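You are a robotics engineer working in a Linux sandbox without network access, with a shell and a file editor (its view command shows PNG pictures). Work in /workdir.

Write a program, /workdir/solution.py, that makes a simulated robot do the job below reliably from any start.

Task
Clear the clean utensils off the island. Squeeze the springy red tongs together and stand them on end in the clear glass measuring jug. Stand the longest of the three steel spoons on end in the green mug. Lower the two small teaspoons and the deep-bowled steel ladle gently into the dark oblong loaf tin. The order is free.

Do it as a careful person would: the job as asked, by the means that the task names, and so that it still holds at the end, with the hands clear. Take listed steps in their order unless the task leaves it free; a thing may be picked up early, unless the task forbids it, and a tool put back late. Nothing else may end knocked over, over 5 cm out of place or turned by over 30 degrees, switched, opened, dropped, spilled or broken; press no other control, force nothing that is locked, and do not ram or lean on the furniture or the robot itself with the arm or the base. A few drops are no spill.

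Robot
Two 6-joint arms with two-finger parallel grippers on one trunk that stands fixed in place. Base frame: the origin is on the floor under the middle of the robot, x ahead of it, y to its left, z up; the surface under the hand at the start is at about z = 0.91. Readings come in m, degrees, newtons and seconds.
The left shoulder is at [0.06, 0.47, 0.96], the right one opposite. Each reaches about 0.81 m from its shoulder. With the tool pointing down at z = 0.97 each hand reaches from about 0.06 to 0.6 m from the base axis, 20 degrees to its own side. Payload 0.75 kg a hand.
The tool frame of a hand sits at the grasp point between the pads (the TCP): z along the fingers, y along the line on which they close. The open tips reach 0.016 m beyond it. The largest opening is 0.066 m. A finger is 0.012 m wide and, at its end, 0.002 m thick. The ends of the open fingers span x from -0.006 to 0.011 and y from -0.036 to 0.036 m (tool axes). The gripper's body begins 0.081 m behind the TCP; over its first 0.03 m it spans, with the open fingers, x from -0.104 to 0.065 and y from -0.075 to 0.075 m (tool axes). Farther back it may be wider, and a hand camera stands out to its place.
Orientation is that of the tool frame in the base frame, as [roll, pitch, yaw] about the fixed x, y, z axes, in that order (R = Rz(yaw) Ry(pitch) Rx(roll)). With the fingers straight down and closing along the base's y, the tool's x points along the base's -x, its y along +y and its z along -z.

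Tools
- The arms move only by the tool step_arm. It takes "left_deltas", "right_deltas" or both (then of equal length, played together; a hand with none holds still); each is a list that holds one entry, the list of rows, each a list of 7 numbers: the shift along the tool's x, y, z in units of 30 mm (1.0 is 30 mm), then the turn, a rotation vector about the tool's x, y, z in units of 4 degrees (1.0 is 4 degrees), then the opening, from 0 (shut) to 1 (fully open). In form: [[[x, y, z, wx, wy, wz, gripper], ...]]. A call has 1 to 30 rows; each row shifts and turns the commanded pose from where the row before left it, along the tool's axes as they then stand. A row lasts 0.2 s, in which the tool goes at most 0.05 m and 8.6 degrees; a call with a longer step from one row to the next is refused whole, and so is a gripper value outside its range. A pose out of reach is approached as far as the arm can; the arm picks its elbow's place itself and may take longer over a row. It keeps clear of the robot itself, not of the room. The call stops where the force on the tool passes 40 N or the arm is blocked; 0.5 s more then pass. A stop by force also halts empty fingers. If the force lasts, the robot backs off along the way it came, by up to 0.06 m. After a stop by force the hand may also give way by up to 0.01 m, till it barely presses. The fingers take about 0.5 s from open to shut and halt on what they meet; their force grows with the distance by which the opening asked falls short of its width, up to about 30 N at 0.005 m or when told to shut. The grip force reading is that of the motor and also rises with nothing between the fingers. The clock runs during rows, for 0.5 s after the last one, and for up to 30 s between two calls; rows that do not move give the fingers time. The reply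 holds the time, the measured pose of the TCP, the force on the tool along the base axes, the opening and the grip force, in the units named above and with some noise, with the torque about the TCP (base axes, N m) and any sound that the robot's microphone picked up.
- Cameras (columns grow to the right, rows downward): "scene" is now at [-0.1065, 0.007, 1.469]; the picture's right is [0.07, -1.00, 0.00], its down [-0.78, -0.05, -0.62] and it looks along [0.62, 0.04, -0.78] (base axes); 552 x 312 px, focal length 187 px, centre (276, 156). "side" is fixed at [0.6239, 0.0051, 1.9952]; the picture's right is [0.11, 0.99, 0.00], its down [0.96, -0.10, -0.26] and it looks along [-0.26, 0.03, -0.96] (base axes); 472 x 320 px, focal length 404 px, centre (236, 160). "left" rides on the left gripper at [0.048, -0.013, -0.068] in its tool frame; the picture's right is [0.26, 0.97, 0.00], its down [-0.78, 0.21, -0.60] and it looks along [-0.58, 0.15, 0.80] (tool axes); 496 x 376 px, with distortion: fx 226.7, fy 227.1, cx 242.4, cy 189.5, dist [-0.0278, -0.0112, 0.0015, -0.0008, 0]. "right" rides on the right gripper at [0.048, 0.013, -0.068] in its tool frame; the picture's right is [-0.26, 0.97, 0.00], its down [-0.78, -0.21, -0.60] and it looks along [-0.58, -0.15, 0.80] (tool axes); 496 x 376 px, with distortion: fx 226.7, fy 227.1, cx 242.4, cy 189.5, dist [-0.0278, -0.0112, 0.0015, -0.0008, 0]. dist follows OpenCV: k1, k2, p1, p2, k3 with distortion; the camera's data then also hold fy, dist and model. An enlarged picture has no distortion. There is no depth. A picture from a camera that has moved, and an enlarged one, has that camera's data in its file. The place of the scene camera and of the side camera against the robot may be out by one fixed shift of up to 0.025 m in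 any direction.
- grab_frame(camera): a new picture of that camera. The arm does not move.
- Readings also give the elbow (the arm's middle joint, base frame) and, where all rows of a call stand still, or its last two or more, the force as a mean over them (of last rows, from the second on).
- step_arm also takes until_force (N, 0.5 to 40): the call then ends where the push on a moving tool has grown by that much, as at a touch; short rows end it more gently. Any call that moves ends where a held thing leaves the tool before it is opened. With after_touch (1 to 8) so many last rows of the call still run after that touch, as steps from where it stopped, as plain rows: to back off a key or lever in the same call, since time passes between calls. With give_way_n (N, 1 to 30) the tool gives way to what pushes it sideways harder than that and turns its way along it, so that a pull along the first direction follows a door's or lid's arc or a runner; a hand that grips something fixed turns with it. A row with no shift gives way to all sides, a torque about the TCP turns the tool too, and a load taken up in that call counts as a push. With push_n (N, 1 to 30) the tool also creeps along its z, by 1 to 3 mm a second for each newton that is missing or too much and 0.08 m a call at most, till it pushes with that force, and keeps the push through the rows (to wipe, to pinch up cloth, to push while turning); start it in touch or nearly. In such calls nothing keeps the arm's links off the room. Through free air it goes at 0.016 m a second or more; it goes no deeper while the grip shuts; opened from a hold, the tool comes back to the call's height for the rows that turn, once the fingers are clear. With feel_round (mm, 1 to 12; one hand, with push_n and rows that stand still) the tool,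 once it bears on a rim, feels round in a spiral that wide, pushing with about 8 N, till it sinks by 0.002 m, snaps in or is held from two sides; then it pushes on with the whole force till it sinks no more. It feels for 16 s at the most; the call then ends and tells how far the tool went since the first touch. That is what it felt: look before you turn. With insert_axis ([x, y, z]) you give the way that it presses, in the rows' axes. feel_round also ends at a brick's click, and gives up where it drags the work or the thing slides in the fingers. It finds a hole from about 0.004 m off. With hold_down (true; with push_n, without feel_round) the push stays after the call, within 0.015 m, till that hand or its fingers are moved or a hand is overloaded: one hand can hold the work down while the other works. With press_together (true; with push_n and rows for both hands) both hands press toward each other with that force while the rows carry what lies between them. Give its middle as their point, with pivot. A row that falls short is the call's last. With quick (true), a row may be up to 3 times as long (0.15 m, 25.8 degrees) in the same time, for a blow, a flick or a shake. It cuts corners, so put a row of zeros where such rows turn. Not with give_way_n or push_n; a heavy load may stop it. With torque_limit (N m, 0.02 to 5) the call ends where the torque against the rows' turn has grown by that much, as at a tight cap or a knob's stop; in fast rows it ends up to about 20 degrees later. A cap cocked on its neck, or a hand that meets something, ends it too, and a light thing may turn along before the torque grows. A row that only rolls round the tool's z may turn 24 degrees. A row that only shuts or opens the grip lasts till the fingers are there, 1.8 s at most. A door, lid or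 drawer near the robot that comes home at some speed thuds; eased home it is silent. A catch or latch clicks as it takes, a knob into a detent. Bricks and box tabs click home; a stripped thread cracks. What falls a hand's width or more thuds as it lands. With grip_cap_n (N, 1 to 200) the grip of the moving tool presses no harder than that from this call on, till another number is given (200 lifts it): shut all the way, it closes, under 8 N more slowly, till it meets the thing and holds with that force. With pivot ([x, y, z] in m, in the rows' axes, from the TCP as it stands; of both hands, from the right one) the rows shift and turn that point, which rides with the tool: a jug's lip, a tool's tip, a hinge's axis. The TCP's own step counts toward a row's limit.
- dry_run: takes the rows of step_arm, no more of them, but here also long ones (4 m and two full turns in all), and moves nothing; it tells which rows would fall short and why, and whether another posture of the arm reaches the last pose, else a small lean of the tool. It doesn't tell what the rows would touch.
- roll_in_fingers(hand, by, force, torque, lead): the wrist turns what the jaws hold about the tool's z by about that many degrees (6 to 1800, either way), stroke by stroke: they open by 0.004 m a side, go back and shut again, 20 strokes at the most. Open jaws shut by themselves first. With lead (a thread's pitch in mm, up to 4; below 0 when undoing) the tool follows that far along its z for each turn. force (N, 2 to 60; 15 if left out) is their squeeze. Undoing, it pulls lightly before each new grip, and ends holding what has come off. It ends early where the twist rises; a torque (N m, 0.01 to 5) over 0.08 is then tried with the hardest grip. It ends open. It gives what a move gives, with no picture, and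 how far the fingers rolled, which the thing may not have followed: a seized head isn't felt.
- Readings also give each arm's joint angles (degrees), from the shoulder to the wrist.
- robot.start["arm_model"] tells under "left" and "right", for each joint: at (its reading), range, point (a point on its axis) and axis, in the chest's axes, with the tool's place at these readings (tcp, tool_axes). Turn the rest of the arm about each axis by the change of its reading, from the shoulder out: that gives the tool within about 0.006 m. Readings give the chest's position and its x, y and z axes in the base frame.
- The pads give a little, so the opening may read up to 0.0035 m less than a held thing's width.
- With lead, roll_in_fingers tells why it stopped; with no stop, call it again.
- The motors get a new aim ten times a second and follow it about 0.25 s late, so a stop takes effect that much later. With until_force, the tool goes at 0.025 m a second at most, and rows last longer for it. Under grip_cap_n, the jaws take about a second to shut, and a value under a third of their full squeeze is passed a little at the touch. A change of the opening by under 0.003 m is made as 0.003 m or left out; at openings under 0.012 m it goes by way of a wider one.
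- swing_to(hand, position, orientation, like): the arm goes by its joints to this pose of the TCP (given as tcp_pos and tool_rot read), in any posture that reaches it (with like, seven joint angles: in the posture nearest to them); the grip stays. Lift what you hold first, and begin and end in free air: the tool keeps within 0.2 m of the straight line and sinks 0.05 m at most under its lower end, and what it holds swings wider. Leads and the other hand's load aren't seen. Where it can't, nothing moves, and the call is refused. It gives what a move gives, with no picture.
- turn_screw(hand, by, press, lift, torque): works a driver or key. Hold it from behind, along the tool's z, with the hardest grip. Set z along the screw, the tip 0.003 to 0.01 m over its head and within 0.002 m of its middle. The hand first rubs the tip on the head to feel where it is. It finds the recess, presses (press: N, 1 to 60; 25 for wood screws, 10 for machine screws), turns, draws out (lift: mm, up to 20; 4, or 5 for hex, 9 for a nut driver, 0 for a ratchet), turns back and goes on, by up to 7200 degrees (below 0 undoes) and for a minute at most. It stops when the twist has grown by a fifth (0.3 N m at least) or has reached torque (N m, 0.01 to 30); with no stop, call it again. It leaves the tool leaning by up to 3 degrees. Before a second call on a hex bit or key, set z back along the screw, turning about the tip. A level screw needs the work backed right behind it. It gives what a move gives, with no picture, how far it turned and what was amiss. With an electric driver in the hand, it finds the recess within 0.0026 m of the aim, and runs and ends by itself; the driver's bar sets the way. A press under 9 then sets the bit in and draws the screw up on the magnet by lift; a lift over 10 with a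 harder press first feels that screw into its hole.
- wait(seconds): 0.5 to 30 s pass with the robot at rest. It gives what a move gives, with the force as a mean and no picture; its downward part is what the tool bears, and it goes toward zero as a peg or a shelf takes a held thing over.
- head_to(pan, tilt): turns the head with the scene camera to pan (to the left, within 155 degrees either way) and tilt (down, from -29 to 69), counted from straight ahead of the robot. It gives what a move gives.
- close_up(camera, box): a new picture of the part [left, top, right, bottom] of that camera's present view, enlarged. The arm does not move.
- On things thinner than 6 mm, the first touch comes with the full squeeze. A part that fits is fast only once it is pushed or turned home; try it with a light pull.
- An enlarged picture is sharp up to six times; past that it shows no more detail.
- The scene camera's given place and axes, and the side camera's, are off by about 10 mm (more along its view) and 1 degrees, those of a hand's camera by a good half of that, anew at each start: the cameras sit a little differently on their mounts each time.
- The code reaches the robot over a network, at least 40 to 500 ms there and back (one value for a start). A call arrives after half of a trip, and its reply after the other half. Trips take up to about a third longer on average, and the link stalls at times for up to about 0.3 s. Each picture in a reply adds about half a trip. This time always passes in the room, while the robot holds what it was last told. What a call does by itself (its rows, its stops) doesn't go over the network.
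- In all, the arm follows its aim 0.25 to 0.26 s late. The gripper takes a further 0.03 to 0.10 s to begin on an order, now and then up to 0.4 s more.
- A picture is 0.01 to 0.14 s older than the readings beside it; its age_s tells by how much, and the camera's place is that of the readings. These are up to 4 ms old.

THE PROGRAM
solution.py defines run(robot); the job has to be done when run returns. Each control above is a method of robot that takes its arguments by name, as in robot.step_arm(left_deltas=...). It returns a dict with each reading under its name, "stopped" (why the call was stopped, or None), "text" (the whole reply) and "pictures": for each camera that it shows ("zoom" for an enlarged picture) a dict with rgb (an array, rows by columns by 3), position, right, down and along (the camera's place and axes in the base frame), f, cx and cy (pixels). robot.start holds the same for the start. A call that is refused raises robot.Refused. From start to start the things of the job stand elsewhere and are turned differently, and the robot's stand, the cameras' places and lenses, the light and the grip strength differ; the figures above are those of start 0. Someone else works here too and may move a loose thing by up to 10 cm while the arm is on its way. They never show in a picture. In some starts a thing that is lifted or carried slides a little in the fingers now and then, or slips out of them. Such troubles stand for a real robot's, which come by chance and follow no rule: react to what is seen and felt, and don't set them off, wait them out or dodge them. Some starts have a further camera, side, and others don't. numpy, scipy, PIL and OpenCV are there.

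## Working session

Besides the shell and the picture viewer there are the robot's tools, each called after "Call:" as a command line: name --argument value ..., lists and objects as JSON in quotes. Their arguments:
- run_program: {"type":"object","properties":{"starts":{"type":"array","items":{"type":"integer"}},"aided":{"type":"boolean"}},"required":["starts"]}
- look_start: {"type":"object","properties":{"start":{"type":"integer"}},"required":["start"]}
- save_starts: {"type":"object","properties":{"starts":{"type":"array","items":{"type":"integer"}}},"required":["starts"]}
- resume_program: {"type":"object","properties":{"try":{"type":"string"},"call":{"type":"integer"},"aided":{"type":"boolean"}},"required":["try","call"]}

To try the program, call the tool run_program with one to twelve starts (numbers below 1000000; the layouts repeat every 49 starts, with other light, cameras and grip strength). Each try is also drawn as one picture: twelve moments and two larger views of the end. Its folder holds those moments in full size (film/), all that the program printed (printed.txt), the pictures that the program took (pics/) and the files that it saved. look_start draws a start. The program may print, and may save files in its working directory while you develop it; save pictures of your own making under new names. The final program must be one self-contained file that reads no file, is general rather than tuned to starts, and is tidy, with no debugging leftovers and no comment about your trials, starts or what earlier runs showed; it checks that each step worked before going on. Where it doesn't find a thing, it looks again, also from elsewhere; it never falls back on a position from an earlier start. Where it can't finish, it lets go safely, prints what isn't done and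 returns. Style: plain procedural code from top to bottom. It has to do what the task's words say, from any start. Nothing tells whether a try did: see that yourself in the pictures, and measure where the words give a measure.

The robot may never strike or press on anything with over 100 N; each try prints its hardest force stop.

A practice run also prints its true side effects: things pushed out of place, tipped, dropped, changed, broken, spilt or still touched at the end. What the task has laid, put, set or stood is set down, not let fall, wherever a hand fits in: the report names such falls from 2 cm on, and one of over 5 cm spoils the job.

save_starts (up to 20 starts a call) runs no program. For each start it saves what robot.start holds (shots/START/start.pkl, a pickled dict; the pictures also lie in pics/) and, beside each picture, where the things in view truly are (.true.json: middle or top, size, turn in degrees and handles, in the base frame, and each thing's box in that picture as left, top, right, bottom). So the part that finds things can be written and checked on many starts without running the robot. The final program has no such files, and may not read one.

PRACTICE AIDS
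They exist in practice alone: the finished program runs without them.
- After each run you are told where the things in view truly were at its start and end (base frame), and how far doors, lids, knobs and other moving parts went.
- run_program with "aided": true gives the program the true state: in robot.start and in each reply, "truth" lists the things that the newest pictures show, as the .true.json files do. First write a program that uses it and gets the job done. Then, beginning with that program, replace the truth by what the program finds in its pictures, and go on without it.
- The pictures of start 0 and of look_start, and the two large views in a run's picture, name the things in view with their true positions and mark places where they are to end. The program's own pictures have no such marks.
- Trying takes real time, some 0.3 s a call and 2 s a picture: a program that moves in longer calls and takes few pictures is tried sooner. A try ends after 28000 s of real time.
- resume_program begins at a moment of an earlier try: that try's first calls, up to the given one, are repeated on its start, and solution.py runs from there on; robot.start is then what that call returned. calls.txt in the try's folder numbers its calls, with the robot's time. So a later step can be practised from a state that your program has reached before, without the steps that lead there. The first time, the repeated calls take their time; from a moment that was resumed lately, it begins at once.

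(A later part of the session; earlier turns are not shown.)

```bash
cd /workdir && cat src/p5.py
```

```text
# ---------------------------------------------------------------- planning

TONGS_SHUT = tongs_model(0.006)
FLOOR = {"tin": 0.002, "mug": 0.007, "jug": 0.007}
RIM = {"tin": 0.07, "mug": 0.095, "jug": 0.119}
VESSEL_FOR = {"teaspoon": "tin", "ladle": "tin", "spoon": "mug", "tongs": "jug"}
END = {"teaspoon": 0.07, "ladle": 0.1, "spoon": 0.0945, "tongs": 0.138}
# A hold: the best place along the thing, how far from there is still good, the opening before the
# grip and after it, the most that the shut fingers may read, and the arm of the tongs that is
# taken alone (0 for the whole thing).
HOLDS = {"teaspoon": SimpleNamespace(along=-0.008, leeway=0.012, opening=0.032, release=0.018, width=0.012, leg=0),
         "ladle": SimpleNamespace(along=-0.012, leeway=0.025, opening=0.038, release=0.024, width=0.021, leg=0),
         "spoon": SimpleNamespace(along=-0.025, leeway=0.01, opening=0.034, release=0.04, width=0.015, leg=0),
         "tongs": SimpleNamespace(along=-0.02, leeway=0.015, opening=0.06, release=0.066, width=0.024, leg=0)}
LEG_HOLDS = [SimpleNamespace(along=0.005, leeway=0.018, opening=0.026, release=0.022, width=0.014, leg=leg)
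             for leg in (-1, 1)]


def held_model(kind):
    return TONGS_SHUT if kind == "tongs" else MODELS[kind]


def finger_balls(opening):
    """Balls (x, y, z, radius) that fill the two wedge-shaped fingers, in the tool's axes."""
    balls = []
    for back in (0.004, 0.015, 0.028, 0.042, 0.056, 0.07):
        radius = min(0.0015 + 0.22 * back, 0.015)
        balls += [[0.0025 + edge * (0.007 + 0.243 * back - radius), side * (opening / 2 + radius),
                   FINGER_LENGTH - back, radius] for side in (-1, 1) for edge in (-1, 1)]
    return np.array(balls)


def body_balls(arm):
    rail = [[x, y, -0.096, 0.016] for x in (-0.015, 0.015) for y in (-0.06, -0.03, 0, 0.03, 0.06)]
    return np.array(rail + [[0.054, -0.014 * SIDE[arm.name], -0.08, 0.018], [-0.055, 0, -0.112, 0.024],
                            [-0.09, 0, -0.118, 0.026], [0, 0, -0.14, 0.045], [0, 0, -HAND, 0.04]])


def obstacles(world, ignored=None):
    """Points on everything that is mapped."""
    clouds = [np.zeros((1, 3))]
    for thing in world.things:
        if thing is ignored or (thing.placed and VESSEL_FOR[thing.kind] == "tin"):
            continue
        if thing.kind == "tin":
            points = [edge for z in np.linspace(0.01, 0.07, 7)
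                      for edge in oblong(0.107 + 0.16 * z, 0.047 + 0.16 * z, z, 25)] + oblong(0.125, 0.065, 0.07, 25)
        elif thing.kind in ROUND:
            foot, top = (0.037, 0.038) if thing.kind == "mug" else (0.039, 0.054)
            points = [arc(*[foot + (top - foot) * share] * 2, RIM[thing.kind] * share, 36)
                      for share in np.linspace(0, 1, 10)]
        else:
            points = [body_points(MODELS[thing.kind])]
        clouds.append(carried(thing.pose, np.vstack(points)))
    return cKDTree(np.vstack(clouds))


def gaps(arm, joints, cloud, balls):
    """For balls on the tool and along the forearm: the gap to the obstacles, and their undersides."""
    _, wrist, tool = (arm.base @ frame for frame in chain(arm, joints + arm.offsets))
    centres = np.concatenate([carried(tool, balls[..., :3]), carried(wrist, line(0, 0, [-0.07, -0.14]))], -2)
    radii = np.r_[balls.reshape(-1, *balls.shape[-2:])[0, :, 3], 0.04, 0.04]
    distances = np.minimum(cloud.query(centres, distance_upper_bound=0.08)[0], 0.08)
    return distances - radii, centres - line(0, 0, radii)


def posture_cost(arm, tools, cloud, openings, margin, lean_costs):
    """Joint readings for stacks of tool poses (one stack a stage), and what speaks against them."""
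    joints = joints_for(arm, tools)
    reached = tool_pose(arm, joints)
    body = body_balls(arm)
    gap, undersides = gaps(arm, joints, cloud, np.array([[np.vstack([finger_balls(width), body])] for width in openings]))
    lean = np.arccos(np.clip((reached[..., :3, 2] * tools[..., :3, 2]).sum(-1), -1, 1))
    cost = 3 * degrees(over(joints, JOINT_HIGH) + over(JOINT_LOW, joints)).sum(-1)
    cost += 3000 * norm(place_of(reached) - place_of(tools), axis=-1)
    cost += degrees(lean) * np.array(lean_costs)[:, None]
    cost += 3 * (over(margin, gap.min(-1)) / 0.01) ** 2 + 20 * over(margin / 2.5, gap.min(-1)) / 0.01
    cost += (over(TABLE + 0.07, undersides[..., -len(body) - 2:, 2].min(-1)) / 0.015) ** 2
    return joints, cost.sum(0) + 0.2 * degrees(over(abs(np.diff(joints, axis=0)), 0.7)).sum((0, -1))


def grasp_pose(frame, hold, flip, rows):
    """Fingertips on the table astride the handle; rows hold the place along it and three tilts."""
    along, tilt, side, skew = np.moveaxis(rows, -1, 0)
    rise = hold.opening / 2 * abs(np.sin(side)) + 0.007 * abs(np.sin(tilt)) + 0.008 * np.cos(tilt)
    return (frame @ pose(along, hold.leg * (0.0197 + 0.104 * along), rise, side, tilt, skew + 0.104 * hold.leg)
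            @ pose(roll=pi, yaw=flip * pi) @ pose(-0.0025, 0, 0.008 - FINGER_LENGTH))


def look_poses(frame, grasp, flip):
    """Where the hand camera sees the whole item, and where it takes its last look."""
    ahead = frame[:3, 0] * (-0.04 if flip else 0.05)
    return pose(*(ahead + [0, 0, 0.12])) @ grasp, lifted(grasp, 0.045)


def in_hand(tool, frame):
    """The item's pose in the tool's axes once the fingers have centred and aligned it."""
    seen = inv(tool) @ frame
    axis = seen[..., :3, 0]
    return pose(seen[..., 0, 3], 0, seen[..., 2, 3], pitch=np.arctan2(-axis[..., 2], axis[..., 0])) \
        @ pose(roll=pi * (np.cross(axis, seen[..., :3, 2])[..., 1] > 0))


def pick_cost(arm, frame, hold, flip, rows, cloud):
    grasp = grasp_pose(frame, hold, flip, rows)
    stages = np.array([*look_poses(frame, grasp, flip), grasp, lifted(grasp, 0.11)])
    joints, cost = posture_cost(arm, stages, cloud, [FULLY_OPEN, hold.opening + 0.006, hold.opening, hold.width],
                                0.018, [0, 0, 1, 0])
    cost += (((rows - [hold.along, 0, 0, 0]) / [hold.leeway, radians(16), 0.0045 / hold.opening, radians(4)]) ** 2).sum(-1)
    return joints[-1], cost + 5 * over(abs(rows[:, 0] - hold.along) / hold.leeway, 1.5)


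def item_stages(vessel, kind, rows):
    """The item's poses above the vessel, half way in and at rest."""
    if vessel.kind == "tin":
        along, aside, tilt, side, turn = np.moveaxis(rows, -1, 0)
        rest = vessel.pose @ pose(along, aside, FLOOR["tin"], side, tilt) @ pose(yaw=turn)
        return np.array([lifted(rest, 0.095), lifted(rest, 0.045), rest])
    heading, lean, side = np.moveaxis(rows, -1, 0)
    upright = pose(roll=side) @ pose(roll=pi, pitch=pi / 2 + lean) @ pose(-END[kind], 0, -0.013)
    axis = pose(*place_of(vessel.pose), yaw=heading)
    back, rim = -0.014 if kind == "spoon" else -0.004, RIM[vessel.kind]
    return np.array([axis @ pose(x, 0, z) @ upright
                     for x, z in ((-0.008, rim + 0.025), (-0.008, rim / 2), (back, FLOOR[vessel.kind]))])


def place_choices(world, arm, vessel, kind):
    """The ways to put an item in: for each the best figures and how far from them is still good."""
    if vessel.kind != "tin":
        heading = np.arctan2(*(place_of(vessel.pose) - shoulder(arm))[1::-1])
        return [(np.array([heading, radians(22 if kind == "spoon" else 15), 0]), radians([35, 4, 2.5]))]
    if kind == "ladle":
        return [(np.array([0, 0, 0, 0, turn]), np.r_[0.002, 0.004, radians([2.5, 7, 2])]) for turn in (0, pi)]
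    taken = [(inv(vessel.pose) @ thing.pose)[1, 3] for thing in world.things
             if thing.placed and thing.kind == "teaspoon"]
    sides = [-np.sign(taken[0]) or 1] if taken else [-1, 1]
    return [(np.array([0, 0.02 * side, 0, 0, turn]), np.r_[0.014, 0.007, radians([5, 9, 5])])
            for turn in (0, pi) for side in sides]


def place_cost(arm, vessel, kind, grip, choice, rows, cloud):
    tools, hold = item_stages(vessel, kind, rows) @ inv(grip), HOLDS[kind]
    cost = (((rows - choice[0]) / choice[1]) ** 2).sum(-1)
    if vessel.kind == "tin":
        joints, posture = posture_cost(arm, tools, cloud, [hold.release] * 3, 0.014, [0, 0.05, 2])
        return joints[0], cost + posture + 3000 * over(abs(rows[:, 0]) + END[kind], 0.1)
    tools = np.concatenate([tools, tools[-1:] @ pose(z=-0.07)])
    joints, posture = posture_cost(arm, tools, cloud, [hold.width] * 2 + [hold.release] * 2, 0.018, [2, 2, 2, 0])
    return joints[0], cost + posture + 0.1 * degrees(over(radians(24), joints[..., 4].min(0)))


def arms_reaching(world, *frames):
    return [arm for arm in world.arms.values() if all(norm(place_of(frame) - shoulder(arm)) < 0.82 for frame in frames)]


def plan_job(world, item, vessel):
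    """Choose arm, grip and way of putting in, all together."""
    cloud, hold, plans = obstacles(world, item), HOLDS[item.kind], []
    for arm, flip in product(arms_reaching(world, item.pose, vessel.pose), (0, 1)):
        for choice in place_choices(world, arm, vessel, item.kind):
            def rate(rows, _):
                start, picking = pick_cost(arm, item.pose, hold, flip, rows[:, :4], cloud)
                grip = in_hand(grasp_pose(item.pose, hold, flip, rows[:, :4]), item.pose)
                end, placing = place_cost(arm, vessel, item.kind, grip, choice, rows[:, 4:], cloud)
                return -(picking + placing + 0.3 * abs(end - start).max(-1) + 0.1 * abs(start - arm.joints).max(-1))

            spread = np.r_[hold.leeway, radians([20, 8, 5]), choice[1]]
            best, score = search(rate, np.r_[hold.along, 0, 0, 0, choice[0]], spread, range(14), 60)
            plans.append(SimpleNamespace(arm=arm, hold=hold, flip=flip, grasp=best[:4], choice=choice, cost=-score,
                                         picking=pick_cost(arm, item.pose, hold, flip, best[None, :4], cloud)[1][0]))
    return min(plans, key=lambda plan: plan.cost, default=SimpleNamespace(cost=np.inf, picking=np.inf))


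def plan_placing(world, arm, item, vessel, grip, choice):
    """The item's poses above the vessel, half way in and at rest, when it is held like this."""
    cloud = obstacles(world, item)

    def rate(rows, _):
        return -(place_cost(arm, vessel, item.kind, grip, choice, rows, cloud)[1]
                 + 0.3 * abs(joints_for(arm, item_stages(vessel, item.kind, rows)[0] @ inv(grip)) - arm.joints).max(-1))

    best, score = search(rate, choice[0], choice[1], range(14), 80)
    return item_stages(vessel, item.kind, best), -score


def free_spot(world, item, vessel, views):
    """The nearest bare place for an item where the arm that reaches its vessel has room to grip it."""
    x, y, yaw = np.mgrid[-0.2:0.21:0.01, -0.2:0.21:0.01, -0.8:0.81:0.2].reshape(3, -1)
    frames = pose(x, y) @ item.pose @ pose(yaw=yaw)
    cloud, points = obstacles(world, item), body_points(MODELS[item.kind])[::3]
    body, middle = carried(frames, points), place_of(frames @ pose(HOLDS[item.kind].along))
    home = min((shoulder(arm) for arm in world.arms.values()), key=lambda home: norm(home - place_of(vessel.pose)))
    front = min(thing.pose[0, 3] for thing in world.things if thing.kind in VESSELS)
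    cost = np.hypot(x, y) + 0.04 * abs(yaw) + 10 * over(0.025, cloud.query(body, distance_upper_bound=0.03)[0].min(-1))
    cost += 5 * over(0.095, cloud.query(middle + [0, 0, 0.08], distance_upper_bound=0.1)[0])
    cost += 3 * over(abs(norm(middle - home, axis=1) - 0.45), 0.16) + 10 * over(front, body[..., 0].min(-1))
    patch = part(np.vstack([points * [1.1, 1, 0] + [0, side, 0] for side in (-0.025, 0, 0.025)]), BUSY, 1)
    clutter, in_sight = np.sum([match(hide_known(fresh(view), world.things), patch, frames, 1) for view in views], 0)
    return frames[np.argmin(cost + 2 * (clutter - 0.25 * (len(views) - in_sight)) / (in_sight + 0.1))]


def plan_shift(world, item, spot):
    """Choose arm and grip for moving an item to a spot on the table; tongs may go by one of their arms."""
    cloud, plans = obstacles(world, item), []
    holds = LEG_HOLDS if item.kind == "tongs" else [SimpleNamespace(**{**vars(HOLDS[item.kind]), "leeway": 0.025})]
    for arm, hold, flip in product(arms_reaching(world, item.pose, spot), holds, (0, 1)):
        def rate(rows, _):
            (start, first), (end, second) = (pick_cost(arm, frame, hold, flip, rows, cloud) for frame in (item.pose, spot))
            return -(first + 0.5 * second + 0.3 * abs(end - start).max(-1) + 0.1 * abs(start - arm.joints).max(-1))

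        best, score = search(rate, [hold.along, 0, 0, 0], np.r_[hold.leeway, radians([20, 8, 5])], range(12), 50)
        plans.append(SimpleNamespace(arm=arm, hold=hold, flip=flip, grasp=best, cost=-score))
    return min(plans, key=lambda plan: plan.cost, default=SimpleNamespace(cost=np.inf))


def travel(world, arm, goal, load=None, grip=None):
    """Cross to these joint readings on the lowest way that clears everything."""
    cloud = obstacles(world, load)
    balls = np.vstack([finger_balls(arm.opening), body_balls(arm)])
    if load:
        points = carried(grip, body_points(held_model(load.kind))[::2])
        balls = np.vstack([balls, np.c_[points, np.full(len(points), 0.003)]])
    mapped = np.array([place_of(thing.pose) for thing in world.things] + [[0.4, 0, 0]])
    ends = np.array([arm.joints, np.clip(goal, JOINT_LOW - radians(6), JOINT_HIGH + radians(6))])
    ways = []
    for height in np.arange(0, 0.21, 0.02):
        raised = np.unwrap([ends, joints_for(arm, lifted(tool_pose(arm, ends), height))], axis=0)[1]
        raised = np.clip(raised, JOINT_LOW - radians(6), JOINT_HIGH + radians(6))
        knots = np.array([ends[0], 0.9 * raised[0] + 0.1 * raised[1], 0.1 * raised[0] + 0.9 * raised[1], ends[1]])
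        gap, under = gaps(arm, between(knots, np.r_[0:1:5j, 1:2:25j, 2:3:5j]), cloud, balls)
        unmapped = (under[..., 0] > mapped[:, 0].max() + 0.08) | (abs(under[..., 1]) > abs(mapped[:, 1]).max() + 0.1)
        room = np.minimum(gap, under[..., 2] - TABLE - np.where(unmapped, 0.13, 0.06)).min(-1)
        wanted = np.minimum(0.03, np.interp(np.arange(35), [0, 5, 29, 34], [room[0], 0.03, 0.03, room[-1]]))
        ways.append((100 * over(wanted, room).max() + 3 * height, knots))
    move(world, arm, min(ways, key=lambda way: way[0])[1][1:], 0.75 if load else 0.95)
```

```bash
cd /workdir && cat src/p6.py src/p7.py
```

```text
# ---------------------------------------------------------------- looking

COUNTS = {"tin": 1, "mug": 1, "tongs": 1, "jug": 1, "ladle": 1, "spoon": 1, "teaspoon": 2}
SURE = {"tin": 0.42, "mug": 0.45, "tongs": 0.36, "jug": 0.26, "ladle": 0.31, "spoon": 0.28, "teaspoon": 0.27}
# Postures of the right arm from which its camera surveys the table; the first angle counts from
# the direction of the things. The left arm mirrors them.
SURVEY_POSTURES = radians([[0, 6, 64, 0, 106, -20], [33, 13, 64, -41, 86, -80], [-32, 24, 52, 50, 81, 115],
                           [-8, -10, 99, 38, 29, 119], [0, 15, 67, 0, 38, 160]])


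def hide_fingers(view, arm):
    for side in (-1, 1):
        corners = [[0.0025 + edge * (0.012 + 0.25 * back), side * (arm.width / 2 + out), 0.021 - back]
                   for back in (0, 0.08) for edge in (-1, 1) for out in (-0.004, 0.008 + 0.3 * back)]
        hide(view, carried(tool_pose(arm), corners))


def hand_camera(arm):
    return tool_pose(arm) @ arm.mount @ arm.seat


def hand_view(world, arm):
    view = make_view(world.robot.grab_frame(camera=arm.name)["pictures"][arm.name], hand_camera(arm))
    hide_fingers(view, arm)
    return view


def close_view(world, point, half_width, arm=None):
    """An enlarged picture round a point, from the head or from this arm's camera."""
    name, camera = (arm.name, hand_camera(arm)) if arm else ("scene", world.head)
    lens = world.robot.start["pictures"][name]
    size = np.array(lens["rgb"].shape[1::-1])
    local = carried(inv(camera), [point])[0]
    half = np.clip(half_width * lens["f"] / max(local[2], 0.05) / size[0], 1 / 12, 0.49) * size
    middle = np.clip([lens["cx"], lens["cy"]] + lens["f"] * local[:2] / max(local[2], 0.05), half, size - half)
    box = [int(round(value)) for value in np.r_[middle - half, middle + half]]
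    view = make_view(world.robot.close_up(camera=name, box=box)["pictures"]["zoom"], camera)
    if arm:
        hide_fingers(view, arm)
    return view


def hide_known(view, things):
    for thing in things:
        hide_thing(view, thing)
    return view


def fresh(view):
    return SimpleNamespace(**{**vars(view), "seen": view.seen.copy()})


def of_kind(world, *kinds):
    return [thing for thing in world.things if thing.kind in kinds]


def forget(world, thing):
    world.things = [other for other in world.things if other is not thing]


def collides(world, kind, frame):
    """Whether a thing lying here would reach into the mug or the jug."""
    body = carried(frame, body_points(MODELS[kind]))[:, :2]
    return any(norm(body - vessel.pose[:2, 3], axis=1).min() < 0.028 for vessel in of_kind(world, *ROUND))


def find(world, kind, views, arm=None):
    """Search these views for one more thing of a kind; likely places get a closer look."""
    found = [guess for view in views for guess in candidates(hide_known(fresh(view), world.things), kind, 4)]
    found.sort(key=lambda guess: -guess[1])
    checked = []
    for frame, score in found:
        if score < 0.6 * SURE[kind] or len(checked) == 3 or (checked and checked[0][1] > score + 0.06):
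            break
        if collides(world, kind, frame) or any(
                norm(place_of(frame) - place_of(other)) < 0.01 and frame[:3, 0] @ other[:3, 0] > 0.9
                for other, _ in checked):
            continue
        view = close_view(world, place_of(frame) + [0, 0, RIM.get(kind, 0.02) / 2], 0.23, arm)
        checked.append(fit_lying(hide_known(view, world.things), kind, frame, 0.004))
        checked.sort(key=lambda guess: -guess[1])
    note("find", kind, arm and arm.name, [round(s, 2) for _, s in found][:4], [round(s, 2) for _, s in checked], checked and np.round(place_of(checked[0][0]), 3))  #DEV
    if checked and checked[0][1] > SURE[kind]:
        world.things.append(SimpleNamespace(kind=kind, pose=checked[0][0], placed=False))


def missing(world):
    return [kind for kind, count in COUNTS.items() for _ in range(count - len(of_kind(world, kind)))]


def overviews(world):
    return [close_view(world, [0.5, y, TABLE], 0.47) for y in (-0.2, 0.2)]


def level_head(world):
    """Take the head camera's true height from the size at which it sees the tin."""
    views = overviews(world)
    for _ in range(2):
        found = [guess for view in views for guess in candidates(view, "tin", 2)]
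        if not found:
            return views
        guess = max(found, key=lambda guess: guess[1])[0]
        view = close_view(world, place_of(guess) + [0, 0, 0.05], 0.23)
        frame, score = max((fit_lying(view, "tin", guess, 0.006, 0.025) for _ in range(3)), key=lambda fit: fit[1])
        world.head = lifted(world.head, TABLE - frame[2, 3])
        for view in views:
            view.camera = world.head
        note("level", round(score, 2), round(frame[2, 3] - TABLE, 4))  #DEV
        if score > SURE["tin"]:
            break
    return views


def survey(world, views):
    """Bring the map up to date: confirm what was on the table and search for what is missing."""
    world.views = views
    filled = [VESSEL_FOR[thing.kind] for thing in world.things if thing.placed and VESSEL_FOR[thing.kind] in ROUND]
    for thing in [thing for thing in world.things if not thing.placed and thing.kind not in filled]:
        covers = [other for other in world.things if other.kind in ("tin", "mug") or other.placed]
        view = max(views, key=lambda view: match(view, MODELS[thing.kind], facing(view, thing.kind, thing.pose))[1])
        frame, score = fit_lying(hide_known(fresh(view), covers if thing.kind not in VESSELS else []), thing.kind,
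                                 thing.pose, 0.003)
        if score < 0.85 * SURE[thing.kind] or norm(place_of(frame) - place_of(thing.pose)) > 0.008:
            note("lost", thing.kind, round(score, 2), np.round(place_of(frame) - place_of(thing.pose), 4))  #DEV
            forget(world, thing)
    for kind in missing(world):
        find(world, kind, views)


def survey_postures(world, arm):
    middle = np.mean([place_of(thing.pose) for thing in world.things] + [[0.45, 0.2 * SIDE[arm.name], 0]], 0)
    bearing = np.arctan2(*(middle - shoulder(arm))[1::-1])
    return SURVEY_POSTURES * [-SIDE[arm.name], 1, 1, -SIDE[arm.name], 1, -SIDE[arm.name]] + [bearing, 0, 0, 0, 0, 0]


def take_sighting(world, arm):
    view = hand_view(world, arm)
    points, quality = register(view, [thing for thing in world.things if not thing.placed])
    note("sighting", arm.name, round(quality, 2), len(points), np.round(place_of(view.camera) - place_of(hand_camera(arm)), 4))  #DEV
    if quality > 0.27 and len(points) >= 10:
        local = carried(inv(view.camera), points)
        arm.sightings.append((arm.joints, points, local[:, :2] / local[:, 2:]))
        calibrate(arm)


def calibrate_arm(world, arm):
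    for posture in survey_postures(world, arm):
        move(world, arm, [posture], 0.95)
        take_sighting(world, arm)
    stand_by(world, arm)
    take_sighting(world, arm)
    if len(arm.sightings) < 3:
        raise Trouble(f"the {arm.name} hand's camera doesn't see what the head camera sees")


def hover_over(world, arm, point):
    """Hold the hand camera high over a point, or as near to that as the arm comes."""
    way = np.asarray(point)[:2] - shoulder(arm)[:2]
    bearing, distance = np.arctan2(way[1], way[0]), np.clip(norm(way) - 0.08, 0.25, 0.48)
    tool = pose(*shoulder(arm)[:2], yaw=bearing) @ pose(distance, 0, TABLE + 0.22, roll=pi, yaw=pi)
    arm.opening = FULLY_OPEN
    travel(world, arm, np.clip(joints_for(arm, tool @ pose(pitch=radians(15))), JOINT_LOW, JOINT_HIGH))


def look_around(world):
    """Search with the hand cameras for what the head camera can't find."""
    for arm in world.arms.values():
        for x, y in ((0.5, 0.3), (0.45, 0.05), (0.3, 0.15)):
            if missing(world):
                hover_over(world, arm, [x, y * SIDE[arm.name]])
                view = hand_view(world, arm)
                for kind in missing(world):
                    find(world, kind, [view], arm)
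        stand_by(world, arm)


def stand_by(world, arm, watched=(0.5, 0.0, TABLE)):
    """Wait at the side, out of the head camera's view, with the hand camera on a point."""
    spot = np.array([0.3, 0.44 * SIDE[arm.name], 1.23])
    x, y, z = watched - spot
    tool = pose(*spot, pitch=pi / 2 + np.arctan2(-z, np.hypot(x, y)) + radians(30), yaw=np.arctan2(y, x))
    tool = tool @ pose(roll=radians(10) * SIDE[arm.name])
    goal = np.clip(joints_for(arm, tool), JOINT_LOW, JOINT_HIGH)
    arm.opening = FULLY_OPEN
    if abs(goal - arm.joints).max() > radians(7):
        travel(world, arm, goal)


# ---------------------------------------------------------------- picking and placing

def look_again(world, arm, item, spread):
    view = hide_known(hand_view(world, arm), of_kind(world, "tin", "mug"))
    frame, score = fit_lying(view, item.kind, item.pose, spread)
    note("look", spread, item.kind, round(score, 2), np.round(place_of(frame) - place_of(item.pose), 4))  #DEV
    keep("look", views=[view], kind=item.kind, pose=frame, guess=item.pose, score=score, spread=spread)  #DEV
    if score < 0.85 * SURE[item.kind] or norm(place_of(frame) - place_of(item.pose)) > 2.5 * spread:
        forget(world, item)
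        raise Trouble(f"the {item.kind} is not where it was")
    item.pose = frame


def check_grip(arm, item, hold):
    if not 0.002 < arm.width < hold.width:
        raise Trouble(f"the fingers aren't holding the {item.kind}")


def pick(world, plan, item):
    """Grip the item and lift it; gives its pose in the hand."""
    arm, hold = plan.arm, plan.hold

    def grasp():
        return grasp_pose(item.pose, hold, plan.flip, plan.grasp)

    travel(world, arm, joints_for(arm, look_poses(item.pose, grasp(), plan.flip)[0]))
    look_again(world, arm, item, 0.01)
    arm.opening = hold.opening + 0.006
    move_straight(world, arm, look_poses(item.pose, grasp(), plan.flip)[1])
    look_again(world, arm, item, 0.004)
    arm.opening = hold.opening
    for height in (0.03, 0.013):
        move_straight(world, arm, lifted(grasp(), height), 0.2)
        note("down", np.round(place_of(tool_pose(arm)) - place_of(lifted(grasp(), height)), 4))  #DEV
        if norm(place_of(tool_pose(arm)) - place_of(lifted(grasp(), height))) > 0.013:
            raise Trouble(f"something is in the fingers' way to the {item.kind}")
    tips = carried(tool_pose(arm), line([-0.0045, 0.0095] * 2, np.repeat([-0.5, 0.5], 2) * arm.opening, FINGER_LENGTH))
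    floor = item.pose[2, 3] + (0.005 if item.kind == "tongs" else 0)
    left = lower(world, arm, tool_pose(arm)[2, 3] - tips[:, 2].min() + floor)
    tool = tool_pose(arm)
    note("touch", round(left, 4), np.round(place_of(tool) - place_of(grasp()), 4))  #DEV
    if left > 0.007:
        raise Trouble(f"the fingers didn't get down beside the {item.kind}")
    set_opening(world, arm, 0)
    note("shut", arm.width, np.round(place_of(tool_pose(arm)) - place_of(tool), 4))  #DEV
    check_grip(arm, item, hold)
    arm.load, arm.grip = item, inv(tool) @ item.pose if hold.leg else in_hand(tool, item.pose)
    keep("grip", arm=arm.name, kind=item.kind, grip=arm.grip, tool=tool)  #DEV


def rise(world, arm, height):
    move_straight(world, arm, lifted(tool_pose(arm), height), 0.4)


def let_go(world, arm, opening):
    arm.load.pose, arm.load = tool_pose(arm) @ arm.grip, None
    set_opening(world, arm, opening, 4)


def lay_down(world, arm, spot, opening):
    """Put what the hand holds on this spot of the table."""
    item, rest = arm.load, spot @ inv(arm.grip)
    if norm((place_of(rest) - place_of(tool_pose(arm)))[:2]) > 0.02:
        travel(world, arm, joints_for(arm, lifted(rest, 0.05)), item, arm.grip)
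    move_straight(world, arm, lifted(rest, 0.014), 0.25)
    lower(world, arm, rest[2, 3] + 0.001)
    let_go(world, arm, opening)
    item.pose = spot
    rise(world, arm, 0.11)


def shift(world, item, vessel):
    """Move an item that is hemmed in or too far away to where it can be gripped well."""
    spot = free_spot(world, item, vessel, world.views)
    plan = plan_shift(world, item, spot)
    note("shift", item.kind, np.round(place_of(item.pose), 3), np.round(place_of(spot), 3), round(plan.cost, 1), plan.cost < 1e9 and (plan.arm.name, plan.flip, plan.hold.leg, np.round(plan.grasp, 3)))  #DEV
    if plan.cost > 80:
        raise Trouble(f"neither hand can get at the {item.kind}")
    pick(world, plan, item)
    rise(world, plan.arm, 0.03)
    lay_down(world, plan.arm, spot, plan.hold.release)


def place(world, plan, item, vessel):
    arm, hold, grip = plan.arm, plan.hold, plan.arm.grip
    helper = next(other for other in world.arms.values() if other is not arm)
    stages, cost = plan_placing(world, arm, item, vessel, grip, plan.choice)
    note("placing", round(cost, 1), np.round(degrees(joints_for(arm, stages[::2] @ inv(grip)))).tolist())  #DEV
    travel(world, arm, joints_for(arm, stages[0] @ inv(grip)), item, grip)
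    check_grip(arm, item, hold)
    focus = place_of(vessel.pose) + [0, 0, RIM[vessel.kind] + 0.03]
    views = [close_view(world, focus, 0.27), close_view(world, focus, 0.2, helper), hand_view(world, arm)]
    keep("above", views=views, kind=item.kind, vessel=vessel, tool=tool_pose(arm), grip=grip, width=arm.width, before=world.before)  #DEV
    note("above", arm.width, np.round(place_of(tool_pose(arm) @ grip) - place_of(stages[0]), 4))  #DEV
    rest = stages[2] @ inv(grip)
    move_straight(world, arm, stages[1] @ inv(grip), 0.25)
    move_straight(world, arm, lifted(rest, 0.016), 0.2)
    left = lower(world, arm, rest[2, 3] + 0.003)
    note("set down", round(left, 4), np.round(place_of(tool_pose(arm)) - place_of(rest), 4), arm.width)  #DEV
    check_grip(arm, item, hold)
    let_go(world, arm, hold.release)
    item.placed = True
    if vessel.kind == "tin":
        rise(world, arm, 0.11)
    else:
        move_straight(world, arm, tool_pose(arm) @ pose(z=-0.07), 0.3)
    set_opening(world, arm, FULLY_OPEN)  #DEV
    own = hand_view(world, arm)  #DEV
    stand_by(world, arm)
    views = [close_view(world, focus, 0.27), close_view(world, focus, 0.2, helper), own]
    keep("after", views=views, kind=item.kind, vessel=vessel, pose=item.pose, before=world.before)  #DEV


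def put_away(world, item, vessel):
    plan = plan_job(world, item, vessel)
    note("plan", item.kind, round(plan.cost, 1), round(plan.picking, 1), plan.cost < 1e9 and (plan.arm.name, plan.flip, round(plan.grasp[0], 3), np.round(degrees(plan.grasp[1:]))))  #DEV
    if plan.picking > (11, 25, 60)[min(world.shifts.count(item.kind), 2)]:
        world.shifts.append(item.kind)
        return shift(world, item, vessel)
    if plan.cost > 150:
        raise Trouble(f"neither arm can take the {item.kind} to the {vessel.kind}")
    helper = next(other for other in world.arms.values() if other is not plan.arm)
    focus = place_of(vessel.pose) + [0, 0, RIM[vessel.kind] + 0.03]
    stand_by(world, helper, focus)
    world.before = [close_view(world, focus, 0.27), close_view(world, focus, 0.2, helper)]
    pick(world, plan, item)
    rise(world, plan.arm, 0.11)
    check_grip(plan.arm, item, plan.hold)
    keep("lifted", views=[hand_view(world, plan.arm)], kind=item.kind, tool=tool_pose(plan.arm), grip=plan.arm.grip, width=plan.arm.width)  #DEV
    place(world, plan, item, vessel)


def clear_hands(world):
    """Put back what a hand still holds and take both arms out of the way."""
    for arm in world.arms.values():
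        if arm.load and arm.width > 0.002:
            rise(world, arm, over(TABLE + 0.12, tool_pose(arm)[2, 3]))
            lay_down(world, arm, arm.load.pose, HOLDS[arm.load.kind].opening)
        elif arm.load:
            forget(world, arm.load)
            arm.load = None
        if arm.opening < 0.01:
            set_opening(world, arm, arm.width + 0.014)
        if tool_pose(arm)[2, 3] < TABLE + 0.1:
            rise(world, arm, TABLE + 0.13 - tool_pose(arm)[2, 3])
        stand_by(world, arm)


def set_up(robot):
    world = SimpleNamespace(robot=robot, things=[], arms={}, shifts=[], failures=[])
    for name in SIDE:
        tool = pose(*robot.start[name + "_tcp_pos"], *radians(robot.start[name + "_tool_rot"]))
        world.arms[name] = SimpleNamespace(
            name=name, base=np.eye(4), offsets=np.zeros(6), seat=np.eye(4), sightings=[], load=None, grip=None,
            mount=inv(tool) @ given_camera(robot.start["pictures"][name]), opening=FULLY_OPEN, directions=np.zeros(6))
    read(world, robot.start)
    for arm in world.arms.values():
        arm.aim = arm.joints
        stand_by(world, arm)
    robot.head_to(pan=0, tilt=45)
    world.head = given_camera(robot.grab_frame(camera="scene")["pictures"]["scene"])
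    return world


def next_item(world):
    """The utensil to do next: those for the tin first, and one that gave trouble after the others."""
    waiting = [thing for kind, vessel in VESSEL_FOR.items() for thing in of_kind(world, kind)
               if not thing.placed and of_kind(world, vessel) and world.failures.count(kind) < 4 * COUNTS[kind]]
    return min(waiting, key=lambda thing: world.failures.count(thing.kind) // (2 * COUNTS[thing.kind]), default=None)


def run(robot):
    world = set_up(robot)
    survey(world, level_head(world))
    keep("map", things=world.things, head=world.head)  #DEV
    for arm in world.arms.values():
        calibrate_arm(world, arm)
        note("arm", np.round(degrees(arm.offsets), 1), np.round(place_of(arm.seat), 4))  #DEV
        keep("arm", arm=arm)  #DEV
    searches = 0
    for _ in range(30):
        item = next_item(world)
        if item is None and (not missing(world) or searches == 2):
            break
        try:
            if item:
                put_away(world, item, of_kind(world, VESSEL_FOR[item.kind])[0])
            else:
                searches += 1
                look_around(world)
                continue
        except Trouble as trouble:
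            note("TROUBLE", trouble)  #DEV
            world.failures.append(item and item.kind)
        clear_hands(world)
        survey(world, overviews(world))
    for kind, vessel in VESSEL_FOR.items():
        if sum(thing.placed for thing in of_kind(world, kind)) < COUNTS[kind]:
            print(f"Not done: a {kind} is not in the {vessel}.")
```

```bash
cd /workdir && cat dev/v1.py; echo ------; cat dev/cand.py; echo ------; cat dev/cand2.py; echo -----; cat dev/sg.py; echo ----; cat dev/wrap.py; ls runs runs/008* | head -50; ls shots | wc -l
```

```text
import sys,glob,pickle,time
exec(''.join(open(f).read() for f in sorted(glob.glob('src/p[1-9].py'))))
def note(*a): print('   ',*a)
def keep(*a,**k): pass
np.set_printoptions(precision=1,suppress=True,linewidth=200)
NAMES={'loaf tin':'tin','mug':'mug','tongs':'tongs','measuring jug':'jug','sauce ladle':'ladle','spoon':'spoon','teaspoon':'teaspoon'}
def truths(lists):
    T={}
    for L in lists:
        for t in L:
            k=NAMES.get(t['name'])
            if k in ROUND:
                if 'top' in t: T[k]=new_thing(k,pose(*t['top'][:2],TABLE,yaw=radians(t['yaw'])))
            elif k and 'centre' in t:
                P=pose(*t['centre'][:2],TABLE,yaw=radians(t['yaw']))
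                if k=='tongs': P=P@pose(-0.0075,-0.0145)
                T[k+str(np.round(t['centre'][:2],2))]=new_thing(k,P)
    return list(T.values())
def draw(view,things,col=(0,255,255),im=None):
    if im is None: im=view.rgb[:,:,::-1].copy()
    for t in things:
        for u in pixels_of(view,outline(view,t)):
            if abs(u).max()<3000: cv2.circle(im,(int(u[0]),int(u[1])),1,col,-1)
    return im
def sheet(ims,n,f='dev/m.png',sc=1):
    H=max(i.shape[0] for i in ims);W=max(i.shape[1] for i in ims)
    ims=[cv2.copyMakeBorder(i,0,H-i.shape[0],0,W-i.shape[1],0) for i in ims]
    while len(ims)%n: ims.append(ims[0]*0)
    cv2.imwrite(f,cv2.resize(np.vstack([np.hstack(ims[i:i+n]) for i in range(0,len(ims),n)]),None,fx=sc,fy=sc,interpolation=cv2.INTER_AREA if sc<1 else cv2.INTER_CUBIC))
def joints_of(h,r): return radians(np.delete(r[h+'_joint angles'],2))*JOINT_SIGNS[h]+JOINT_ZEROS
def read_pose(h,r): return pose(*r[h+'_tcp_pos'],*radians(r[h+'_tool_rot']))
def revive(v):
    v.cues=cue_maps(v.rgb); v.widened={}; return v
def load(d):
    L=pickle.load(open(d+'/log.pkl','rb'))
    for l in L:
        if l[0]=='keep':
            for t in l[2].get('things',[])+[l[2].get('vessel',SimpleNamespace())]: t.roll=getattr(t,'roll',0)
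    return L
def map_to_truth(L):
    M=[l[2]['things'] for l in L if l[0]=='keep' and l[1]=='map'][0]; T=truths([l[2].get('truth',[]) for l in L[:12] if l[0]!='keep'])
    P=[(place_of(t.pose),min([place_of(u.pose) for u in T if u.kind==t.kind],key=lambda p:norm(p-place_of(t.pose)))) for t in M if any(u.kind==t.kind for u in T)]
    A,B=np.array(P).transpose(1,0,2); a,b=A-A.mean(0),B-B.mean(0)
    th=np.arctan2((a[:,0]*b[:,1]-a[:,1]*b[:,0]).sum(),(a[:,:2]*b[:,:2]).sum())
    return pose(*B.mean(0))@pose(yaw=th)@pose(*-A.mean(0))
------
# labelled candidates for the steel things from real pictures
exec(open('dev/v1.py').read())
out=[]
for d in sorted(glob.glob(sys.argv[2]))[int(sys.argv[1])::2]:
    L=load(d); X=inv(map_to_truth(L)); K=[l[2] for l in L if l[0]=='keep' and l[1]=='map'][0]; A={l[2]['arm'].name:l[2]['arm'] for l in L if l[0]=='keep' and l[1]=='arm'}
    C=[l for l in L if l[0]!='keep']; done=[]
    for n,(nm,kw,r) in enumerate(C):
        if 'left_joint angles' in r: last=r
        if nm!='close_up' or 'truth' not in r: continue
        cam=kw['camera']; p=r['pictures']['zoom']
        if max(last[h+'_grip_force'] for h in SIDE)>8: continue
        if cam=='scene':
            if min(last[h+'_tcp_pos'][2] for h in SIDE)<1.2: continue
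            if any(k=='box' and o==kw['box'] and n-m<25 for k,c,o,m in done): continue
            done.append(('box',0,kw['box'],n)); v=make_view(p,K['head'])
        else:
            arm=A[cam]; arm.joints=joints_of(cam,last); arm.width=last[cam+'_width']
            if not 1.02<tool_pose(arm)[2,3]<1.2 or n<45: continue
            v=make_view(p,hand_camera(arm))
            v=without(v,*[carried(tool_pose(arm),[[0.0025+e*(0.012+0.25*b),s*(arm.width/2+o),0.021-b] for b in(0,0.08) for e in(-1,1) for o in(-0.004,0.008+0.3*b)]) for s in(-1,1)])
        T=[t for t in truths([[t for t in r['truth'] if 'centre' not in t or t['centre'][2]<0.945]])]
        for t in T: t.pose=X@t.pose
        base=[t for t in K['things'] if t.kind in VESSELS]+[t for t in T if t.kind=='tongs']
        for kind in STEEL:
            w=without_things(v,base+[t for t in T if t.kind in STEEL[:STEEL.index(kind)]])
            mine=[t for t in T if t.kind==kind and match(w,model_of(t),t.pose)[1]>0.9]
            mine=[t for t in mine if not any(k==kind and c==(cam,p['f']>700) and norm(place_of(t.pose-o))<0.012 for k,c,o,m in done)]
            G=[fit_lying(w,t,0.006) for t in mine]+(candidates(w,kind,3) if RANDOM.random()<0.5 else [])
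            for g in G:
                f=g.pose
                if any(k==kind and c==(cam,p['f']>700) and norm(place_of(f-o))<0.008 and f[:3,0]@o[:3,0]>0.9 for k,c,o,m in done): continue
                near=min(T+base,key=lambda t:norm(place_of(t.pose-f))); dist=norm(place_of(near.pose-f))
                lab=near.kind==kind and dist<0.025 and near.pose[:3,0]@f[:3,0]>0.93
                if lab and match(w,model_of(g),f)[1]<0.9: continue
                if not lab and (near.kind==kind and dist<0.05 or g.score<0.15): continue
                done.append((kind,(cam,p['f']>700),f,n))
                U=pixels_of(w,outline(w,g)); a=np.clip(U.min(0).astype(int)-45,0,None); b=U.max(0).astype(int)+45
                out.append(dict(s=d[5:]+':%d'%(n+1),kind=kind,pose=f,roll=g.roll,score=g.score,lab=lab,cam=cam,near=near.kind if dist<0.07 else '-',rgb=w.rgb[a[1]:b[1],a[0]:b[0]].copy(),camera=w.camera,focal=w.focal,centre=w.centre-a,seen=w.seen[a[1]:b[1],a[0]:b[0]].astype(np.uint8)))
pickle.dump(out,open('dev/cand_%s.pkl'%sys.argv[1],'wb')); print(len(out))
------
exec(open('dev/v1.py').read())
C=pickle.load(open('dev/cand_0.pkl','rb'))+pickle.load(open('dev/cand_1.pkl','rb')); ims=[]
for kind in STEEL:
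  for close in (1,0):
    c=sorted([c for c in C if c['kind']==kind and (c['focal']>700 or c['cam']!='scene')==close],key=lambda c:c['score']); P=[a for a in c if a['lab']]; N=[a for a in c if not a['lab']][::-1]
    print(kind,close,len(P),len(N),'true',' '.join('%.2f%s'%(a['score'],'r'*(a['roll']!=0)) for a in P[:9]),'med %.2f'%P[len(P)//2]['score'],'rolled',sum(a['roll']!=0 for a in P),'| false',' '.join('%.2f'%a['score'] for a in N[:9]))
    for a in (P[:7]+N[:7])*close:
        v=SimpleNamespace(**a); im=draw(v,[v],im=(v.rgb[:,:,::-1]*(0.6+0.4*v.seen[...,None])).astype(np.uint8)); k=min(250/im.shape[1],200/im.shape[0]); im=cv2.resize(im,None,fx=k,fy=k)
        cv2.putText(im,'%s %s %.2f r%.1f'%(v.kind[:3],v.s[9:],v.score,v.roll),(3,14),0,0.45,(0,160,0) if v.lab else (0,0,255),2); ims.append(im)
sheet(ims,7)
-----
exec(open('dev/v1.py').read())
def only_new(view, before):
    """Mute the cues of everything that was already in the earlier picture."""
    now, then = (cv2.GaussianBlur(each.rgb.astype(np.float32), (0, 0), 1.0) + 10 for each in (view, before))
    drift = cv2.phaseCorrelate(then.mean(2), now.mean(2), cv2.createHanningWindow(now.shape[1::-1], cv2.CV_32F))[0]
    then = cv2.warpAffine(then, np.c_[np.eye(2), drift], now.shape[1::-1], borderMode=cv2.BORDER_REPLICATE)
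    then *= np.median(now / then, (0, 1))
    excess = np.maximum(now - cv2.dilate(then, None), cv2.erode(then, None) - now).max(2)
    view.ch=np.clip(10 * excess / (np.maximum(now, then).max(2) + 20) - 0.5, 0, 1)
    view.cues = view.cues * cv2.dilate(view.ch, None)
    view.widened = {}
    return view

def hide_arm(view, arm):
    elbow, wrist, tool = (arm.base @ frame for frame in chain(arm, arm.joints + arm.offsets))
    balls = np.vstack([finger_balls(arm.width), body_balls(arm)])
    links = between(np.array([shoulder(arm), place_of(elbow), place_of(wrist), place_of(tool @ pose(z=-0.14))]), np.linspace(0, 3, 40))
    centres = np.vstack([carried(tool, balls[:, :3]), links])
    radii = np.r_[balls[:, 3] * 1.25 + 0.005, np.full(40, 0.045)]
    for pixel, radius, depth in zip(pixels_of(view, centres), radii, carried(inv(view.camera), centres)[:, 2]):
        if depth > 0.1:
            cv2.circle(view.seen, np.clip(pixel, -5000, 5000).astype(int).tolist(), int(view.focal * radius / depth), 0, -1)

def fit_held(views, kind, tool, grip):
    model = held_model(kind)
    model = model[(model[:, 7] > 0) | (abs(model[:, 1]) < 0.012)]
    spread = np.array([0.012, 0.003, 0.003, 0.3])
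    def grips(rows):
        slide, aside, out, pivot = np.moveaxis(rows, -1, 0)
        return pose(0.0025, aside, 0.008 + out, pitch=pivot) @ pose(-0.0025, 0, -0.008) @ grip @ pose(slide)
    def rate(rows, radius):
        return sum(match(view, model, tool @ grips(rows), radius)[0] for view in views) - 0.02 * ((rows / spread) ** 2).sum(-1) - 0.04*abs(rows[:,3])
    best, score = search(rate, np.zeros(4), spread, [6, 6, 6, 3, 3, 3, 3, 3], 500)
    return grips(best), best, score, rate(np.zeros((1,4)),3)[0]

if __name__=='__main__':
  ims=[]
  for d in sys.argv[3:]:
    A={}
    for l in load(d):
        if l[0]=='step_arm': last=l[2]; h='left' if 'left_deltas' in l[1] else 'right'
        if l[0]=='keep' and l[1]=='arm': A[l[2]['arm'].name]=l[2]['arm']
        if l[0]=='keep' and l[1]=='above' and l[2]['kind'] in sys.argv[1].split(','):
            k=l[2]; arm=A[h]; arm.joints=joints_of(h,last); arm.width=k['width']
            V=[only_new(revive(v),b) for v,b in zip(k['views'],k['before'])]
            for v in V: hide_arm(v,arm)
            g,b,s,s0=fit_held(V,k['kind'],k['tool'],k['grip'])
            tip=lambda g: carried(g,[[END[k['kind']],0,0.013]])[0]*1000
            errs=[]
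            for sl,pv in ((0.015,0),(-0.015,0),(0,0.5),(0,-0.5)):
                g0=pose(0.0025,0,0.008,pitch=pv)@pose(-0.0025,0,-0.008)@k['grip']@pose(sl); errs.append(norm(tip(fit_held(V,k['kind'],k['tool'],g0)[0])-tip(g)))
            print(d[14:],k['kind'][:4],'fit',b[:3]*1000,'%.0f°'%degrees(b[3]),'score %.2f %.2f'%(s,s0),'seen',np.array([match(v,held_model(k['kind']),k['tool']@g)[1] for v in V]),'tip %.0f'%norm(tip(g)-tip(k['grip'])),'perturbed',np.round(errs))
            if norm(tip(g)-tip(k['grip']))>float(sys.argv[2]):
              for v in V:
                im=(v.rgb[:,:,::-1]*(0.5+0.5*v.ch[...,None])).astype(np.uint8); im[...,0][v.seen==0]=120
                for P,c in((k['grip'],(0,0,255)),(g,(0,255,255))):
                    for u in pixels_of(v,carried(k['tool']@P,body_points(held_model(k['kind'])))): cv2.circle(im,(int(u[0]),int(u[1])),1,c,-1)
                cv2.putText(im,d[9:],(5,15),0,0.5,(0,255,255),1); ims.append(im)
  if ims: sheet(ims[:20],4,sc=0.85)
----


import pickle, copy, traceback, time
LOG = []; NOTES = []
def note(*a):
    NOTES.append("%d " % len([l for l in LOG if l[0] != 'keep']) + " ".join(str(x).replace("np.float64", "").replace("np.float32", "") for x in a))
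def slim(x):
    if isinstance(x, SimpleNamespace): return SimpleNamespace(**{k: slim(v) for k, v in vars(x).items() if k not in ("cues", "widened")})
    if isinstance(x, list): return [slim(v) for v in x]
    return copy.deepcopy(x)
def keep(tag, **kw):
    LOG.append(("keep", tag, {k: slim(v) for k, v in kw.items()}))
class Proxy:
    def __init__(s, r): s.r = r; s.start = r.start; s.Refused = r.Refused; LOG.append(("start", {}, r.start))
    def __getattr__(s, n):
        def f(**kw):
            o = getattr(s.r, n)(**kw); LOG.append((n, kw, o))
            if o.get("stopped") and "as much as was asked" not in o["stopped"]: note("STOP", o["stopped"])
            return o
        return f
real_run = run
def run(robot):
    np.set_printoptions(suppress=True, precision=4, linewidth=200)
    try: real_run(Proxy(robot))
    except Exception: print(traceback.format_exc()[-200:]); note(traceback.format_exc())
    finally:
        note("cpu", time.process_time())
        open("notes.txt", "w").write("\n".join(NOTES) + "\n"); pickle.dump(LOG, open("log.pkl", "wb"))
runs:
004_start0
005_start0
005_start3
006_start0
006_start1
006_start13
006_start16
006_start2
006_start20
006_start25
006_start33
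006_start41
006_start43
006_start6
006_start7
007_start0
007_start25
007_start41
007_start43
007_start7
008_start0
008_start15
008_start16
008_start2
008_start20
008_start25
008_start27
008_start33
008_start41
008_start43

runs/008_start0:
calls.txt
film
film.png
log.pkl
notes.txt
pics
printed.txt
solution.py

runs/008_start15:
calls.txt
film
film.png
log.pkl
notes.txt
pics
printed.txt
60
```

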